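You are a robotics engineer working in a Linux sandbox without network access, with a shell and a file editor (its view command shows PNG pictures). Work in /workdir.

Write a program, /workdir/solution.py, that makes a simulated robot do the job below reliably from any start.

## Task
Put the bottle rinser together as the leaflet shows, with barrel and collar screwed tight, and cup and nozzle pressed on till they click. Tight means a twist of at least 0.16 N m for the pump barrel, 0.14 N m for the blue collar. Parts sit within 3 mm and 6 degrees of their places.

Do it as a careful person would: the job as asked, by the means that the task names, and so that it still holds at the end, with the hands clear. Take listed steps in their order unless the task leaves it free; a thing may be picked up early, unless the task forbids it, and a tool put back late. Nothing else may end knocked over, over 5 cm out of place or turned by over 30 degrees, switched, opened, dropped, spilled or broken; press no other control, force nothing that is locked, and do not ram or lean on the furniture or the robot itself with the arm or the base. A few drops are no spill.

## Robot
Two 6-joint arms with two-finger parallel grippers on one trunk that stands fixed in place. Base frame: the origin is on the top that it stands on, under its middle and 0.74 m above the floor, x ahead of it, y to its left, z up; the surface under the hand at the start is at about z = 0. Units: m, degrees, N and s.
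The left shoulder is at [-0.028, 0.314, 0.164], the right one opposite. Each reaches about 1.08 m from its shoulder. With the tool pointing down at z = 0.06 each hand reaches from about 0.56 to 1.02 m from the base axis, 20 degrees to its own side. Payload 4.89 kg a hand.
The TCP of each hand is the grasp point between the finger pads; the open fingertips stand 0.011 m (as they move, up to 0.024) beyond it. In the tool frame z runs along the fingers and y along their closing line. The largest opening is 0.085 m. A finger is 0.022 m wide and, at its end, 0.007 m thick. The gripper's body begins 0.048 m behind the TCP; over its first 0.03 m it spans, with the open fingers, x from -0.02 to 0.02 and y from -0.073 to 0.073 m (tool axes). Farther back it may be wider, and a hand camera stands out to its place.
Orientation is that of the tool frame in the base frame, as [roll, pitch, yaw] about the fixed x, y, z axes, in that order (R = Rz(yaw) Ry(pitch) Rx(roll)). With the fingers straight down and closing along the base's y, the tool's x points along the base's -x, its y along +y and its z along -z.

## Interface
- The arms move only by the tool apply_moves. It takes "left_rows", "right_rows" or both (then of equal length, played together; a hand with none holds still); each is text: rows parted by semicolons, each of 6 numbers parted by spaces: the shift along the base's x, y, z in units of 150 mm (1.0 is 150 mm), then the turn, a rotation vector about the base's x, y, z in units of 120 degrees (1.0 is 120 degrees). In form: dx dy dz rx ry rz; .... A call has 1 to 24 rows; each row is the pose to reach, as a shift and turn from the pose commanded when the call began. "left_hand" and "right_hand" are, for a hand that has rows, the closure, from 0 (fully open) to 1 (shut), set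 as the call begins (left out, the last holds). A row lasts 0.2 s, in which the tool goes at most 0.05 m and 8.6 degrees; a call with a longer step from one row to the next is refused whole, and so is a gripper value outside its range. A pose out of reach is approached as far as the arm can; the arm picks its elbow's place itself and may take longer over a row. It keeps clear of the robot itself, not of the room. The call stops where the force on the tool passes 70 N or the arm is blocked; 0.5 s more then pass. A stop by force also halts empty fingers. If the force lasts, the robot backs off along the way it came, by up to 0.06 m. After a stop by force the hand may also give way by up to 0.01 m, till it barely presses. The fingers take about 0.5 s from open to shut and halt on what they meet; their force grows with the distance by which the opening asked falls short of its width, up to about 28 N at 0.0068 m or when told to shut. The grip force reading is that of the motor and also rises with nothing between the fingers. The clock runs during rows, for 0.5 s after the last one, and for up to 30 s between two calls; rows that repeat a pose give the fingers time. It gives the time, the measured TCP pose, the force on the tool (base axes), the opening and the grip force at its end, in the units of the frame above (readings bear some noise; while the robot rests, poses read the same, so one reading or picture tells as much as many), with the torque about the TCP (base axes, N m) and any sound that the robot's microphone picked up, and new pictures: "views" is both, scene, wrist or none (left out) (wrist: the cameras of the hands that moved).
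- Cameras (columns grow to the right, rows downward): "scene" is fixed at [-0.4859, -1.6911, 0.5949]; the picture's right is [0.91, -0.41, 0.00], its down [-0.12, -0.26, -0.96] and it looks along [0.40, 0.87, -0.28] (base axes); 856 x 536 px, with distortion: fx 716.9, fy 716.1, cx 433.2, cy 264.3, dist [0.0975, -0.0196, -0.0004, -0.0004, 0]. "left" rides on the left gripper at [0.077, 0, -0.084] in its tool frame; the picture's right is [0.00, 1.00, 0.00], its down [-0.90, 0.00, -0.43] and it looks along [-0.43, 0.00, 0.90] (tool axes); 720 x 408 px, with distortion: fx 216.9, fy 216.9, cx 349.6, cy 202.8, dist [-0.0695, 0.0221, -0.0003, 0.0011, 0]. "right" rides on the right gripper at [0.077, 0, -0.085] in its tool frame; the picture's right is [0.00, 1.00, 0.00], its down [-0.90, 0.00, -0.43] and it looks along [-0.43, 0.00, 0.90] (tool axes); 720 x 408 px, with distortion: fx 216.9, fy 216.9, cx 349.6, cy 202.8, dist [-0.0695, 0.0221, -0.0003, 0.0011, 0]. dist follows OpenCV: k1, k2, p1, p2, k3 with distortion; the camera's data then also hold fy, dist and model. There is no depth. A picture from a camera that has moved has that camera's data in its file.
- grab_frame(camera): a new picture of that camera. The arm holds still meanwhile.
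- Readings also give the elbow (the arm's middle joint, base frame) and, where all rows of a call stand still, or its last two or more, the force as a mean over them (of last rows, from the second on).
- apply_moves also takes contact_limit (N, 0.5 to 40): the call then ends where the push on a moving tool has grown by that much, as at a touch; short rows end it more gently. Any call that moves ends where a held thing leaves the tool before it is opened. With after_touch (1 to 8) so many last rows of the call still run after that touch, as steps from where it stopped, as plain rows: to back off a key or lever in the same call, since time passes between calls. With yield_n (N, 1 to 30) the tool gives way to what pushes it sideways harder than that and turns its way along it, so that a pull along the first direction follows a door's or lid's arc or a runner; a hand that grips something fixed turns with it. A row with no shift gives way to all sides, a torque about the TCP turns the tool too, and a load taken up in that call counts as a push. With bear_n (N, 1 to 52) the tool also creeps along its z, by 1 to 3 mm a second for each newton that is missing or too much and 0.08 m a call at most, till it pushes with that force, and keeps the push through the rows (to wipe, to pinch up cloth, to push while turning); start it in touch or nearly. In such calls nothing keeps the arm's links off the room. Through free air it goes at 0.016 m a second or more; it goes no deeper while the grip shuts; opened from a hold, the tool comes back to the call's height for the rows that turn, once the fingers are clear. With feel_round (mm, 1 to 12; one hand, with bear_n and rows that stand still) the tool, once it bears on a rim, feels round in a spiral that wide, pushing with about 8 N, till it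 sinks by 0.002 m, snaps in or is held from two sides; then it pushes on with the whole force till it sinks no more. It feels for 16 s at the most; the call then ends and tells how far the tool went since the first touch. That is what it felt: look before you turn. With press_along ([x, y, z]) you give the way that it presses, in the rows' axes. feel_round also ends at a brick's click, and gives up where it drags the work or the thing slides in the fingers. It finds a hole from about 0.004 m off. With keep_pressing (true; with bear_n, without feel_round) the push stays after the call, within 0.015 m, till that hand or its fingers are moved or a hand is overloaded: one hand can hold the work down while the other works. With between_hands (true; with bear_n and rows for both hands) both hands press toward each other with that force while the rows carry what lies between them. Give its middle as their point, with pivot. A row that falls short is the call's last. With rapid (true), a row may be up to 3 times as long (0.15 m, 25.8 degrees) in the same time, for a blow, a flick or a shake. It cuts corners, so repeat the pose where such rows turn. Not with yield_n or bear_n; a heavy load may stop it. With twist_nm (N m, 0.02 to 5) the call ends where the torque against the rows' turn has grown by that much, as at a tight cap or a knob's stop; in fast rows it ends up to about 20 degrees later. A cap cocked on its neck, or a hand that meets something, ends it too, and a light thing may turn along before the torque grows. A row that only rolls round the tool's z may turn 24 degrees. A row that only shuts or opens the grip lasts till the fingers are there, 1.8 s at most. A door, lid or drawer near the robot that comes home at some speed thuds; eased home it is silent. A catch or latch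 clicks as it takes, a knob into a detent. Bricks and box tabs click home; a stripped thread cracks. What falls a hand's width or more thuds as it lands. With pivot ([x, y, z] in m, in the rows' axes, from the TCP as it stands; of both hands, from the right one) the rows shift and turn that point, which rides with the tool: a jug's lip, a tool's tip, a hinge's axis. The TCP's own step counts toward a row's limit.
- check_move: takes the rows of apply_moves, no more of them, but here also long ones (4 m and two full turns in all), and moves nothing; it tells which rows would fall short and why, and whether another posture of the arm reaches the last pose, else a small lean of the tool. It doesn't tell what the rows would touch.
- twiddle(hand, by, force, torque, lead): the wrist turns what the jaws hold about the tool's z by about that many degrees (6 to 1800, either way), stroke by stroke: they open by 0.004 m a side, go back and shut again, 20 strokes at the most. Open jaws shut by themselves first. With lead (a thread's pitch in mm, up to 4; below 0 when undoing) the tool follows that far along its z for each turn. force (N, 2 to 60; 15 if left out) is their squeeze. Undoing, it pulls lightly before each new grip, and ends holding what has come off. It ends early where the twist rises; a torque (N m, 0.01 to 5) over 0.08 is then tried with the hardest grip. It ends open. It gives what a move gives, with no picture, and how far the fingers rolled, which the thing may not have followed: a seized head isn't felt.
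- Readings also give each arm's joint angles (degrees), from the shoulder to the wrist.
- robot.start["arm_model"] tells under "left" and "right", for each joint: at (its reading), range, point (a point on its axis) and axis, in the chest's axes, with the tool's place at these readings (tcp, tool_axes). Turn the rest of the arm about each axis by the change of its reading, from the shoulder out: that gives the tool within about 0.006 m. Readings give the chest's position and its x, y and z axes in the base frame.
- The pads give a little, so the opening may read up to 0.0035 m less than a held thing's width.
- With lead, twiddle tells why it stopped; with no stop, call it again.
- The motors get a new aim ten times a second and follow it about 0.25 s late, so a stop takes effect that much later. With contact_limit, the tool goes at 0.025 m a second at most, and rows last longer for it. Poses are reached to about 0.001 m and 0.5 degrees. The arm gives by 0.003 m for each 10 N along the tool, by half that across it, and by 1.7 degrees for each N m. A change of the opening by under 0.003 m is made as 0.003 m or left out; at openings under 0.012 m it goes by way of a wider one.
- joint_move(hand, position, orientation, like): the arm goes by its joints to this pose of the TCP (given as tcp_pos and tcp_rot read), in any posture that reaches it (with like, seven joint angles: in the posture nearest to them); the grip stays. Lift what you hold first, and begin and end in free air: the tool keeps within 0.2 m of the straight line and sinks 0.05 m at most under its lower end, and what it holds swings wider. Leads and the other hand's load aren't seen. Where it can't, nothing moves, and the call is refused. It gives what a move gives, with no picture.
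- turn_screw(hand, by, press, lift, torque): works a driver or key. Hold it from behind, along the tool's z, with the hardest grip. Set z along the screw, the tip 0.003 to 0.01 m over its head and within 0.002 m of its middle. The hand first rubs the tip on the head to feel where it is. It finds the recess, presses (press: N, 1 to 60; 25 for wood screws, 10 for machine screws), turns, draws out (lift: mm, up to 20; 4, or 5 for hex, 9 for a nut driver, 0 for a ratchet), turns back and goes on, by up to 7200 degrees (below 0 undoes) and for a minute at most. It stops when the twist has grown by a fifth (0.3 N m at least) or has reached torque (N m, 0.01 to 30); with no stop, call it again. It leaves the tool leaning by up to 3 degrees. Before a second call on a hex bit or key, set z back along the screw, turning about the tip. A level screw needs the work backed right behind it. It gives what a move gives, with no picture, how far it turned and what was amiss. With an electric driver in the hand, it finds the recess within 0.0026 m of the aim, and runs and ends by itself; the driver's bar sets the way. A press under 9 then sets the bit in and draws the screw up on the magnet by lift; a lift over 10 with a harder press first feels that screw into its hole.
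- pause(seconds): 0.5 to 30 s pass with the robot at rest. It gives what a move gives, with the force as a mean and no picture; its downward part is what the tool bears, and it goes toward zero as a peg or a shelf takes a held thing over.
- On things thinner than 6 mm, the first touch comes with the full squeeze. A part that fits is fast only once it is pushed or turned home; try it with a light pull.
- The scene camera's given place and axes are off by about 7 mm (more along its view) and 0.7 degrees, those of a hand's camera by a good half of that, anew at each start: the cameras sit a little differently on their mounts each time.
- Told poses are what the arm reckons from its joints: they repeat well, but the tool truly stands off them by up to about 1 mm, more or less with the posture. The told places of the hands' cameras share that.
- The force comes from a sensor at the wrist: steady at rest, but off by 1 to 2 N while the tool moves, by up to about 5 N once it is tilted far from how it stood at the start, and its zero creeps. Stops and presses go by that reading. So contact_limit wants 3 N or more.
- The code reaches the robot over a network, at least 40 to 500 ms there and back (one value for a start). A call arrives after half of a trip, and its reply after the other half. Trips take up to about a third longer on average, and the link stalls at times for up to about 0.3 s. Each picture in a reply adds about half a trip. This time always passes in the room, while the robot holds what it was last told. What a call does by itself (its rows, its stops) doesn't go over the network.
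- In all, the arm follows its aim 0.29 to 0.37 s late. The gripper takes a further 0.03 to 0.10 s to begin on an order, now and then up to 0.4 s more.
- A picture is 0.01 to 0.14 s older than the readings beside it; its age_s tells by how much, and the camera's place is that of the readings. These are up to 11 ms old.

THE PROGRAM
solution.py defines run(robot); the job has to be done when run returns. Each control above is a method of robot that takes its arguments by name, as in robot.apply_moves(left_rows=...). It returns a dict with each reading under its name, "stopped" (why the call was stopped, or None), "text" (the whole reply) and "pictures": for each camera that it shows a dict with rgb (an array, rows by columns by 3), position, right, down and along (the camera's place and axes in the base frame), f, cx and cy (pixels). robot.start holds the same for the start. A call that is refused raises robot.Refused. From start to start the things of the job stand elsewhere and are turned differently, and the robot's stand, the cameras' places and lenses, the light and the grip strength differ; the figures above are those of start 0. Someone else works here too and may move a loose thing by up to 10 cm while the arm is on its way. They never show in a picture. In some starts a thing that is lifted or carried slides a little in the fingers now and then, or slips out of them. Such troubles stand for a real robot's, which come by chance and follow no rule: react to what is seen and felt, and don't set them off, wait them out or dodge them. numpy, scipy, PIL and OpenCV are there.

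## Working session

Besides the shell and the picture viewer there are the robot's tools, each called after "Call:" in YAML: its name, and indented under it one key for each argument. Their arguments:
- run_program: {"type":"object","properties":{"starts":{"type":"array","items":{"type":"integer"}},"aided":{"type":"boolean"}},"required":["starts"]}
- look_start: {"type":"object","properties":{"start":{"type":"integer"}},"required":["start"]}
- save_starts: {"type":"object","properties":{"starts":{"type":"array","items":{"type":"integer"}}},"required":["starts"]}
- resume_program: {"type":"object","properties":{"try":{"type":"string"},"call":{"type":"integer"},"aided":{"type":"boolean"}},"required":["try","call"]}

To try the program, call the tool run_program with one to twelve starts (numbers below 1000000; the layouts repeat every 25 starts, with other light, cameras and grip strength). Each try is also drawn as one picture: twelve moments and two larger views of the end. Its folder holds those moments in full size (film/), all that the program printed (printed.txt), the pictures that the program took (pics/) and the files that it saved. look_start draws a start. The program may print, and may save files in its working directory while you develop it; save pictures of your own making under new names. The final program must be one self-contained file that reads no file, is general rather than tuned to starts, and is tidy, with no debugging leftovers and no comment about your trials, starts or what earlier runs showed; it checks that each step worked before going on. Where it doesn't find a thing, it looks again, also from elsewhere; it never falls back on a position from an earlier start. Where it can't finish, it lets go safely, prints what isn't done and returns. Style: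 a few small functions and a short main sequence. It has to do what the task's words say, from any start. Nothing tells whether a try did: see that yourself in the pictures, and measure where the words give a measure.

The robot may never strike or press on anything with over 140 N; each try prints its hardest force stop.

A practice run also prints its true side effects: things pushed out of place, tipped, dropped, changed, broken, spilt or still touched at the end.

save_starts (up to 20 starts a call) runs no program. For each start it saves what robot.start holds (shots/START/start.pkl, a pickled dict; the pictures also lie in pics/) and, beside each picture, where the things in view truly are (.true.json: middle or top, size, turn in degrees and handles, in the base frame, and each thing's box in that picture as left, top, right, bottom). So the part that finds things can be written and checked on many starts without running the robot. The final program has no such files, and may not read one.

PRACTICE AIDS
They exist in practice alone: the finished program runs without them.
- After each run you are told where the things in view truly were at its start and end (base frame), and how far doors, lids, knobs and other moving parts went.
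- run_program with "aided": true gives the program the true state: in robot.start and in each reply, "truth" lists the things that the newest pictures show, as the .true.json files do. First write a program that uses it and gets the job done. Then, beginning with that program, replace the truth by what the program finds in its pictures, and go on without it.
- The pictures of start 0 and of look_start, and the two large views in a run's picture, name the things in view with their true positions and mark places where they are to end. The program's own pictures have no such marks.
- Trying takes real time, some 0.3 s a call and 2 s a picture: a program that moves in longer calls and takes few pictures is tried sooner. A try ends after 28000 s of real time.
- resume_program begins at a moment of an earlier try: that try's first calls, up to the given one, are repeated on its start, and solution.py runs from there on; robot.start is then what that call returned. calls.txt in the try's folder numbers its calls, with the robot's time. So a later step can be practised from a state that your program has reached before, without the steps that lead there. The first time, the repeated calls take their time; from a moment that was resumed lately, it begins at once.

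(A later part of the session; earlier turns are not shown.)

Call:
run_program:
  starts: [116,117,118,119,120,121,122,123,124,125,126,127]

```text
start 116: the program ran to its end; ended at 813 s after 314 calls; force stops 0; side effects: none; picture: runs/024_start116/film.png
truly, at the start (base frame, m): rinser basin middle [0.39, -0.068, 0.026], turned -2.0 degrees; valve ball middle [0.275, 0.071, 0.008], turned 113.0 degrees; pump plunger middle [0.545, 0.07, 0.041], turned -155.0 degrees; pump barrel middle [0.545, 0.248, 0.017], turned 112.0 degrees; blue collar middle [0.316, -0.321, 0.01], turned -60.0 degrees; neck cup middle [0.419, -0.249, 0.018], turned 6.0 degrees; spray nozzle middle [0.236, -0.444, 0.008], turned -11.0 degrees; leaflet middle [0.617, -0.344, 0.133], turned -92.0 degrees; little dish middle [0.31, 0.12, 0.004], turned -90.0 degrees
truly, at the end (base frame, m): rinser basin middle [0.391, -0.066, 0.026], turned -1.0 degrees; valve ball middle [0.392, -0.064, 0.019], turned 91.0 degrees; pump spring middle [0.391, -0.065, 0.041], turned -136.0 degrees; pump plunger middle [0.392, -0.066, 0.112], turned -162.0 degrees; pump barrel middle [0.391, -0.066, 0.048], turned -160.0 degrees; blue collar middle [0.391, -0.066, 0.086], turned 151.0 degrees; neck cup middle [0.392, -0.066, 0.144], turned 36.0 degrees; spray nozzle middle [0.392, -0.066, 0.166], turned -42.0 degrees; little dish middle [0.31, 0.12, 0.004], turned -90.0 degrees; leaflet middle [0.617, -0.344, 0.133], turned -92.0 degrees
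The rinser is put together.

start 117: the program ran to its end; ended at 878 s after 362 calls; force stops 0; side effects: none; picture: runs/024_start117/film.png
truly, at the start (base frame, m): rinser basin middle [0.204, 0.011, 0.026], turned 83.0 degrees; valve ball middle [-0.048, 0.079, 0.008], turned -95.0 degrees; pump spring middle [0.235, -0.14, 0.03], turned 121.0 degrees; pump plunger middle [0.112, 0.157, 0.041], turned -28.0 degrees; pump barrel middle [0.247, 0.197, 0.017], turned 114.0 degrees; blue collar middle [0.134, -0.148, 0.01], turned -178.0 degrees; neck cup middle [0.229, -0.282, 0.018], turned 172.0 degrees; spray nozzle middle [0.094, -0.28, 0.008], turned -68.0 degrees; leaflet middle [0.423, -0.274, 0.133], turned -90.0 degrees
truly, at the end (base frame, m): rinser basin middle [0.206, 0.016, 0.026], turned 87.0 degrees; pump barrel middle [0.206, 0.016, 0.048], turned 78.0 degrees; blue collar middle [0.206, 0.016, 0.086], turned -71.0 degrees; neck cup middle [0.206, 0.016, 0.144], turned -171.0 degrees; spray nozzle middle [0.206, 0.016, 0.166], turned 148.0 degrees; little dish middle [0.11, 0.22, 0.004], turned -90.0 degrees; leaflet middle [0.423, -0.274, 0.133], turned -90.0 degrees
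The rinser is put together.

start 118: the program ran to its end; ended at 835 s after 336 calls; force stops 0; side effects: none; picture: runs/024_start118/film.png
truly, at the start (base frame, m): rinser basin middle [0.306, -0.159, 0.026], turned -106.0 degrees; pump spring middle [0.596, 0.109, 0.03], turned -179.0 degrees; pump plunger middle [0.399, 0.017, 0.041], turned -23.0 degrees; pump barrel middle [0.543, -0.146, 0.017], turned 70.0 degrees; blue collar middle [0.313, -0.445, 0.01], turned 60.0 degrees; neck cup middle [0.187, -0.391, 0.018], turned 90.0 degrees; spray nozzle middle [0.425, -0.32, 0.008], turned -102.0 degrees; leaflet middle [0.65, -0.411, 0.133], turned -94.0 degrees; little dish middle [0.31, 0.12, 0.004], turned -90.0 degrees
truly, at the end (base frame, m): rinser basin middle [0.31, -0.16, 0.026], turned -102.0 degrees; valve ball middle [0.31, -0.159, 0.019], turned -48.0 degrees; pump plunger middle [0.31, -0.161, 0.112], turned -31.0 degrees; pump barrel middle [0.31, -0.16, 0.048], turned 51.0 degrees; blue collar middle [0.31, -0.16, 0.086], turned -136.0 degrees; neck cup middle [0.31, -0.161, 0.144], turned 3.0 degrees; spray nozzle middle [0.31, -0.161, 0.166], turned -69.0 degrees; little dish middle [0.31, 0.12, 0.004], turned -90.0 degrees
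The rinser is put together.

start 119: the program ran to its end; ended at 843 s after 345 calls; force stops 0; side effects: none; picture: runs/024_start119/film.png
truly, at the start (base frame, m): rinser basin middle [0.095, -0.164, 0.026], turned -88.0 degrees; valve ball middle [0.273, 0.158, 0.008], turned -98.0 degrees; pump spring middle [0.228, 0.243, 0.03], turned -138.0 degrees; pump plunger middle [0.196, 0.073, 0.041], turned -72.0 degrees; pump barrel middle [0.315, 0.0, 0.017], turned 7.0 degrees; blue collar middle [0.329, -0.149, 0.01], turned -121.0 degrees; neck cup middle [0.294, -0.235, 0.018], turned 52.0 degrees; spray nozzle middle [0.201, -0.365, 0.008], turned -45.0 degrees; leaflet middle [0.51, -0.261, 0.133], turned -98.0 degrees
truly, at the end (base frame, m): rinser basin middle [0.097, -0.164, 0.026], turned -89.0 degrees; pump plunger middle [0.097, -0.164, 0.112], turned -98.0 degrees; pump barrel middle [0.097, -0.164, 0.048], turned 139.0 degrees; blue collar middle [0.097, -0.164, 0.086], turned -58.0 degrees; neck cup middle [0.097, -0.164, 0.144], turned 36.0 degrees; spray nozzle middle [0.097, -0.164, 0.166], turned 166.0 degrees
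Trying again: the fingers did not close on the nozzle.
The rinser is put together.

start 120: the program ran to its end; ended at 798 s after 330 calls; force stops 0; side effects: none; picture: runs/024_start120/film.png
truly, at the start (base frame, m): rinser basin middle [0.263, -0.05, 0.026], turned 145.0 degrees; valve ball middle [0.38, 0.266, 0.008], turned 98.0 degrees; pump spring middle [0.387, 0.212, 0.03], turned 119.0 degrees; pump plunger middle [0.624, 0.265, 0.041], turned -102.0 degrees; pump barrel middle [0.204, 0.172, 0.017], turned 175.0 degrees; blue collar middle [0.361, -0.305, 0.01], turned -162.0 degrees; neck cup middle [0.25, -0.281, 0.018], turned -63.0 degrees; spray nozzle middle [0.415, -0.223, 0.008], turned -146.0 degrees; leaflet middle [0.6, -0.266, 0.133], turned -89.0 degrees; little dish middle [0.31, 0.22, 0.004], turned -90.0 degrees
truly, at the end (base frame, m): rinser basin middle [0.268, -0.052, 0.026], turned 147.0 degrees; pump barrel middle [0.268, -0.052, 0.048], turned 19.0 degrees; blue collar middle [0.268, -0.052, 0.086], turned 17.0 degrees; neck cup middle [0.268, -0.052, 0.144], turned -54.0 degrees; spray nozzle middle [0.268, -0.052, 0.166], turned 17.0 degrees; little dish middle [0.31, 0.22, 0.004], turned -90.0 degrees
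The rinser is put together.

start 121: the program ran to its end; ended at 831 s after 311 calls; force stops 0; side effects: none; picture: runs/024_start121/film.png
truly, at the start (base frame, m): rinser basin middle [0.17, -0.152, 0.026], turned -18.0 degrees; valve ball middle [0.494, -0.029, 0.008], turned -123.0 degrees; pump spring middle [0.316, 0.034, 0.03], turned -83.0 degrees; pump plunger middle [0.137, 0.046, 0.041], turned -13.0 degrees; pump barrel middle [0.407, -0.094, 0.017], turned -9.0 degrees; blue collar middle [0.336, -0.437, 0.01], turned -159.0 degrees; neck cup middle [0.229, -0.403, 0.018], turned 44.0 degrees; spray nozzle middle [0.329, -0.075, 0.008], turned 103.0 degrees; leaflet middle [0.594, -0.337, 0.133], turned -99.0 degrees; little dish middle [0.26, 0.17, 0.004], turned -90.0 degrees
truly, at the end (base frame, m): rinser basin middle [0.171, -0.149, 0.026], turned -13.0 degrees; pump barrel middle [0.171, -0.149, 0.048], turned -26.0 degrees; blue collar middle [0.171, -0.149, 0.086], turned -27.0 degrees; neck cup middle [0.171, -0.149, 0.144], turned 51.0 degrees; spray nozzle middle [0.171, -0.149, 0.166], turned -96.0 degrees
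The rinser is put together.

start 122: the program ran to its end; ended at 848 s after 329 calls; force stops 0; side effects: none; picture: runs/024_start122/film.png
truly, at the start (base frame, m): rinser basin middle [0.349, -0.089, 0.026], turned -82.0 degrees; valve ball middle [0.38, 0.05, 0.008], turned 44.0 degrees; pump spring middle [0.086, -0.031, 0.03], turned 22.0 degrees; pump plunger middle [0.19, 0.201, 0.041], turned -149.0 degrees; pump barrel middle [0.244, 0.085, 0.017], turned 159.0 degrees; blue collar middle [0.187, -0.249, 0.01], turned -112.0 degrees; neck cup middle [0.442, -0.303, 0.018], turned 85.0 degrees; spray nozzle middle [0.184, -0.01, 0.008], turned -164.0 degrees; leaflet middle [0.609, -0.294, 0.133], turned -95.0 degrees; little dish middle [0.26, 0.17, 0.004], turned -90.0 degrees
truly, at the end (base frame, m): rinser basin middle [0.354, -0.09, 0.026], turned -79.0 degrees; pump barrel middle [0.354, -0.09, 0.048], turned -131.0 degrees; blue collar middle [0.354, -0.09, 0.086], turned 84.0 degrees; neck cup middle [0.354, -0.09, 0.144], turned 97.0 degrees; spray nozzle middle [0.354, -0.09, 0.166], turned 112.0 degrees; leaflet middle [0.609, -0.294, 0.133], turned -95.0 degrees; little dish middle [0.26, 0.17, 0.004], turned -90.0 degrees
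The rinser is put together.

start 123: the program ran to its end; ended at 1350 s after 511 calls; force stops 0; side effects: none; picture: runs/024_start123/film.png
truly, at the start (base frame, m): rinser basin middle [0.237, 0.01, 0.026], turned -173.0 degrees; valve ball middle [0.152, 0.208, 0.008], turned -157.0 degrees; pump spring middle [0.103, 0.105, 0.03], turned 1.0 degrees; pump plunger middle [0.358, 0.324, 0.041], turned 175.0 degrees; pump barrel middle [0.0, 0.276, 0.017], turned -179.0 degrees; blue collar middle [0.215, -0.294, 0.01], turned -18.0 degrees; neck cup middle [0.087, -0.153, 0.018], turned -157.0 degrees; spray nozzle middle [-0.023, -0.257, 0.008], turned -174.0 degrees; leaflet middle [0.509, -0.202, 0.133], turned -96.0 degrees
truly, at the end (base frame, m): rinser basin middle [0.24, 0.008, 0.026], turned -177.0 degrees; pump barrel middle [0.24, 0.008, 0.048], turned -49.0 degrees; blue collar middle [0.24, 0.008, 0.086], turned 160.0 degrees; neck cup middle [0.241, 0.007, 0.144], turned -142.0 degrees; spray nozzle middle [0.241, 0.007, 0.166], turned 120.0 degrees; leaflet middle [0.509, -0.202, 0.133], turned -96.0 degrees; little dish middle [0.16, 0.27, 0.004], turned -90.0 degrees
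Trying again: the barrel could not be stood ready.
Trying again: the barrel has slid in the fingers.
The rinser is put together.

start 124: the program ran to its end; ended at 824 s after 345 calls; force stops 0; side effects: none; picture: runs/024_start124/film.png
truly, at the start (base frame, m): rinser basin middle [0.258, -0.119, 0.026], turned 146.0 degrees; pump spring middle [0.327, 0.342, 0.03], turned -15.0 degrees; pump plunger middle [0.083, 0.041, 0.041], turned -54.0 degrees; pump barrel middle [0.169, 0.19, 0.017], turned 102.0 degrees; blue collar middle [0.377, -0.347, 0.01], turned 166.0 degrees; neck cup middle [0.23, -0.384, 0.018], turned 44.0 degrees; spray nozzle middle [0.387, -0.537, 0.008], turned -78.0 degrees; leaflet middle [0.588, -0.361, 0.133], turned -96.0 degrees; little dish middle [0.26, 0.17, 0.004], turned -90.0 degrees
truly, at the end (base frame, m): rinser basin middle [0.261, -0.123, 0.026], turned 148.0 degrees; pump barrel middle [0.261, -0.123, 0.048], turned -37.0 degrees; blue collar middle [0.261, -0.123, 0.086], turned -142.0 degrees; neck cup middle [0.262, -0.123, 0.144], turned 90.0 degrees; spray nozzle middle [0.262, -0.123, 0.166], turned -111.0 degrees
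The rinser is put together.

start 125: the program ran to its end; ended at 1296 s after 471 calls; force stops 0; side effects: none; picture: runs/024_start125/film.png
truly, at the start (base frame, m): rinser basin middle [0.049, -0.182, 0.026], turned -106.0 degrees; pump spring middle [0.275, -0.22, 0.03], turned -16.0 degrees; pump plunger middle [0.096, 0.022, 0.041], turned 71.0 degrees; pump barrel middle [0.173, 0.241, 0.017], turned 110.0 degrees; blue collar middle [0.26, -0.553, 0.01], turned -150.0 degrees; neck cup middle [0.221, -0.348, 0.018], turned 131.0 degrees; spray nozzle middle [-0.054, -0.462, 0.008], turned 70.0 degrees; leaflet middle [0.432, -0.289, 0.133], turned -93.0 degrees
truly, at the end (base frame, m): rinser basin middle [0.05, -0.184, 0.026], turned -105.0 degrees; pump plunger middle [0.05, -0.184, 0.112], turned 139.0 degrees; pump barrel middle [0.05, -0.184, 0.048], turned 47.0 degrees; blue collar middle [0.05, -0.184, 0.086], turned -165.0 degrees; neck cup middle [0.05, -0.184, 0.144], turned 125.0 degrees; spray nozzle middle [0.05, -0.184, 0.166], turned -13.0 degrees
Trying again: the fingers did not close on the nozzle.
The rinser is put together.

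start 126: the program ran to its end; ended at 840 s after 357 calls; force stops 0; side effects: none; picture: runs/024_start126/film.png
truly, at the start (base frame, m): rinser basin middle [0.386, -0.066, 0.026], turned 178.0 degrees; pump spring middle [0.522, 0.227, 0.03], turned 178.0 degrees; pump plunger middle [0.219, 0.074, 0.041], turned 151.0 degrees; pump barrel middle [0.596, 0.082, 0.017], turned -90.0 degrees; blue collar middle [0.301, -0.351, 0.01], turned 51.0 degrees; neck cup middle [0.415, -0.235, 0.018], turned -14.0 degrees; spray nozzle middle [0.339, -0.47, 0.008], turned 93.0 degrees; leaflet middle [0.642, -0.339, 0.133], turned -92.0 degrees; little dish middle [0.31, 0.12, 0.004], turned -90.0 degrees
truly, at the end (base frame, m): rinser basin middle [0.387, -0.068, 0.026], turned -177.0 degrees; pump barrel middle [0.387, -0.068, 0.048], turned -6.0 degrees; blue collar middle [0.387, -0.068, 0.086], turned 136.0 degrees; neck cup middle [0.387, -0.068, 0.144], turned 2.0 degrees; spray nozzle middle [0.387, -0.068, 0.166], turned 55.0 degrees; little dish middle [0.31, 0.12, 0.004], turned -90.0 degrees
Trying again: the fingers did not close on the collar.
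The rinser is put together.

start 127: the program ran to its end; ended at 841 s after 330 calls; force stops 0; side effects: none; picture: runs/024_start127/film.png
truly, at the start (base frame, m): rinser basin middle [0.196, -0.024, 0.026], turned -87.0 degrees; valve ball middle [0.252, 0.214, 0.008], turned 27.0 degrees; pump spring middle [0.423, 0.318, 0.03], turned 69.0 degrees; pump plunger middle [0.238, 0.145, 0.041], turned 115.0 degrees; pump barrel middle [0.14, 0.147, 0.017], turned 3.0 degrees; blue collar middle [0.346, -0.164, 0.01], turned 8.0 degrees; neck cup middle [0.266, -0.176, 0.018], turned 56.0 degrees; spray nozzle middle [0.37, 0.033, 0.008], turned -52.0 degrees; leaflet middle [0.538, -0.194, 0.133], turned -94.0 degrees
truly, at the end (base frame, m): rinser basin middle [0.2, -0.024, 0.026], turned -84.0 degrees; valve ball middle [0.199, -0.024, 0.019], turned 22.0 degrees; pump plunger middle [0.2, -0.024, 0.112], turned 115.0 degrees; pump barrel middle [0.2, -0.024, 0.048], turned 113.0 degrees; blue collar middle [0.2, -0.024, 0.086], turned 84.0 degrees; neck cup middle [0.2, -0.024, 0.144], turned 86.0 degrees; spray nozzle middle [0.2, -0.024, 0.166], turned -84.0 degrees
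The rinser is put together.
```

View /workdir/runs/024_start123/film.png

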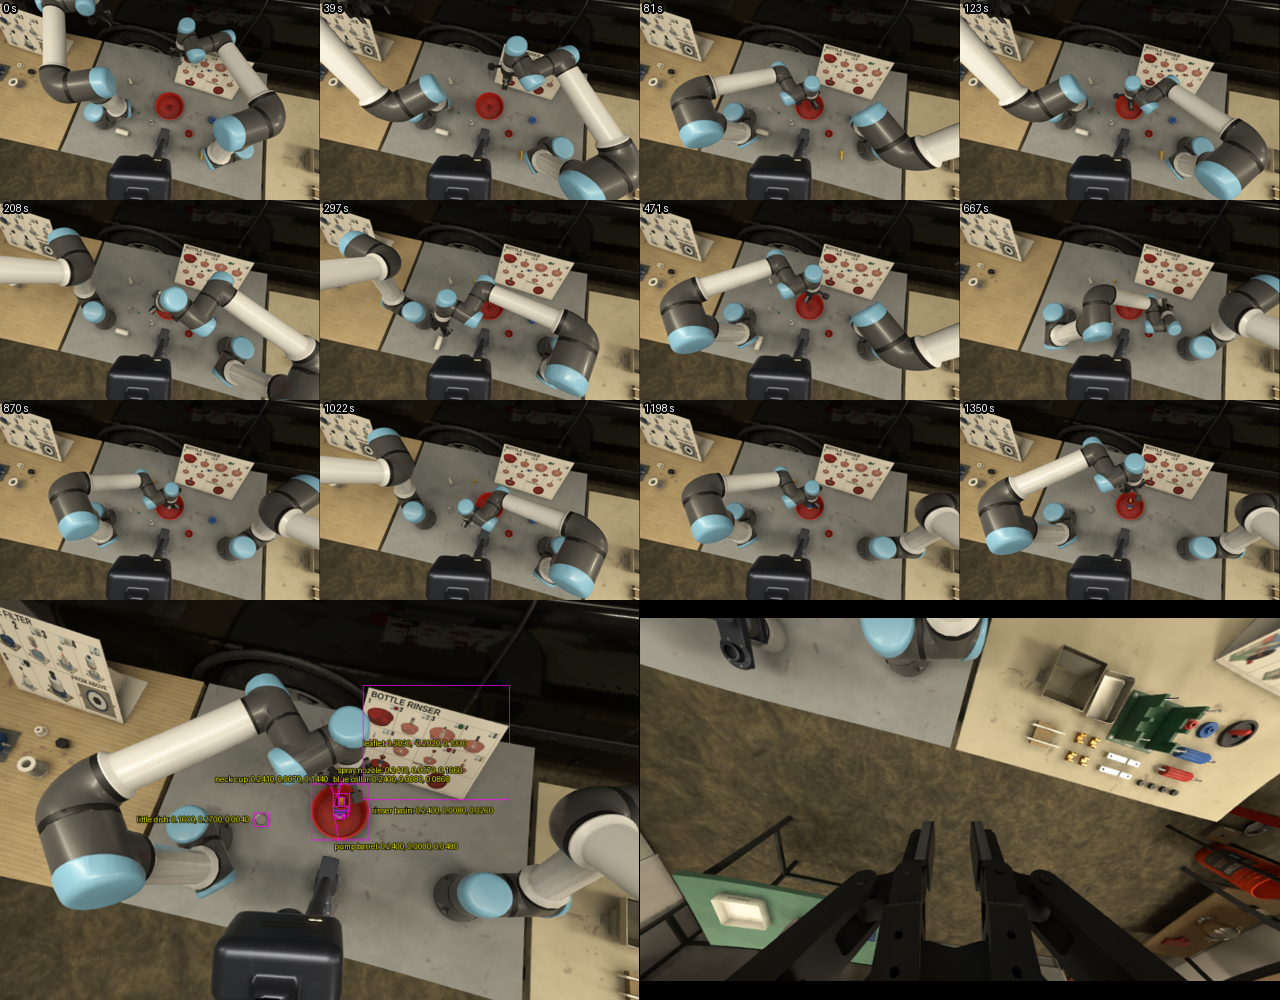

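View /workdir/runs/024_start125/film.png

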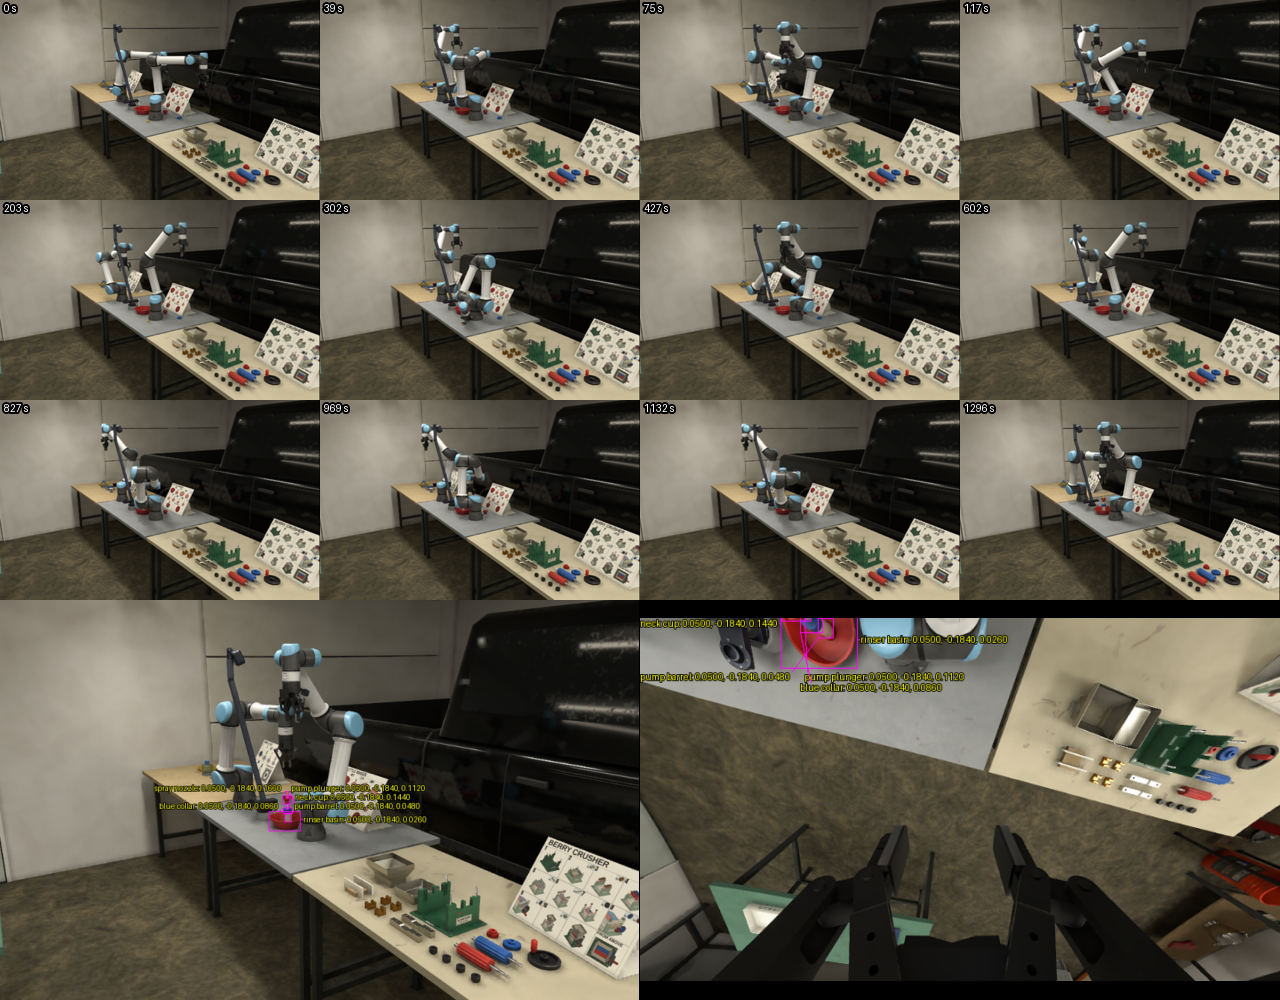

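```bash
cd /workdir && cmp solution.py dev/final_v1.py && echo same; for d in runs/023_* runs/024_*; do echo "$d: $(tr '\n' '|' < $d/printed.txt)"; done; ls runs/024_start123; head -c 1200 runs/024_start123/calls.txt; echo; grep -n -i "twist\|twiddle" runs/024_start116/calls.txt | cut -c1-260 | tail -12
```

```text
same
runs/023_start104: The rinser is put together.|
runs/023_start105: Trying again: the fingers did not close on the collar.|The rinser is put together.|
runs/023_start106: Trying again: the fingers did not close on the collar.|The rinser is put together.|
runs/023_start107: The rinser is put together.|
runs/023_start108: The rinser is put together.|
runs/023_start109: Trying again: the nozzle has slid in the fingers.|Trying again: the nozzle has slipped out of the fingers.|The rinser is put together.|
runs/023_start110: The rinser is put together.|
runs/023_start111: The rinser is put together.|
runs/023_start112: The rinser is put together.|
runs/023_start113: Trying again: the nozzle has slipped out of the fingers.|The rinser is put together.|
runs/023_start114: The rinser is put together.|
runs/023_start115: The rinser is put together.|
runs/024_start116: The rinser is put together.|
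runs/024_start117: The rinser is put together.|
runs/024_start118: The rinser is put together.|
runs/024_start119: Trying again: the fingers did not close on the nozzle.|The rinser is put together.|
runs/024_start120: The rinser is put together.|
runs/024_start121: The rinser is put together.|
runs/024_start122: The rinser is put together.|
runs/024_start123: Trying again: the barrel could not be stood ready.|Trying again: the barrel has slid in the fingers.|The rinser is put together.|
runs/024_start124: The rinser is put together.|
runs/024_start125: Trying again: the fingers did not close on the nozzle.|The rinser is put together.|
runs/024_start126: Trying again: the fingers did not close on the collar.|The rinser is put together.|
runs/024_start127: The rinser is put together.|
calls.txt
film
film.png
pics
printed.txt
solution.py
1 1.2 s apply_moves
2 2.8 s apply_moves
3 7.3 s apply_moves
4 10.0 s apply_moves
5 11.0 s apply_moves
6 12.4 s apply_moves
7 16.2 s apply_moves
8 17.3 s apply_moves
9 18.6 s apply_moves
10 21.5 s apply_moves
11 22.5 s apply_moves
12 23.9 s apply_moves
13 26.5 s apply_moves
14 27.6 s apply_moves
15 30.9 s apply_moves
16 34.2 s apply_moves
17 35.2 s apply_moves
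18 39.2 s apply_moves
19 40.3 s apply_moves
20 43.2 s apply_moves
21 44.3 s apply_moves
22 47.1 s apply_moves
23 48.2 s apply_moves
24 53.6 s apply_moves
25 59.3 s apply_moves
26 61.4 s apply_moves
27 62.4 s apply_moves
28 67.0 s apply_moves
29 68.0 s apply_moves
30 72.4 s apply_moves
31 73.5 s apply_moves
32 75.4 s apply_moves
33 76.5 s apply_moves
34 80.8 s apply_moves
35 81.9 s apply_moves
36 86.5 s apply_moves
37 87.5 s apply_moves
38 93.4 s apply_moves
39 95.3 s apply_moves
40 101.0 s apply_moves
41 102.8 s apply_moves
42 103.9 s apply_moves
43 105.2 s apply_moves
44 109.7 s apply_moves
45 110.7 s apply_moves
46 112.1 s apply_moves
47 116.6 s apply_moves
48 117.6 s apply_moves
49 119.0 s apply_moves
50 120.7 s apply_moves
51 121.7 s apply_moves
52 123.1 s apply_moves
53 127.6 s apply_moves
54 128.6 s apply_moves
55 130.0 
```

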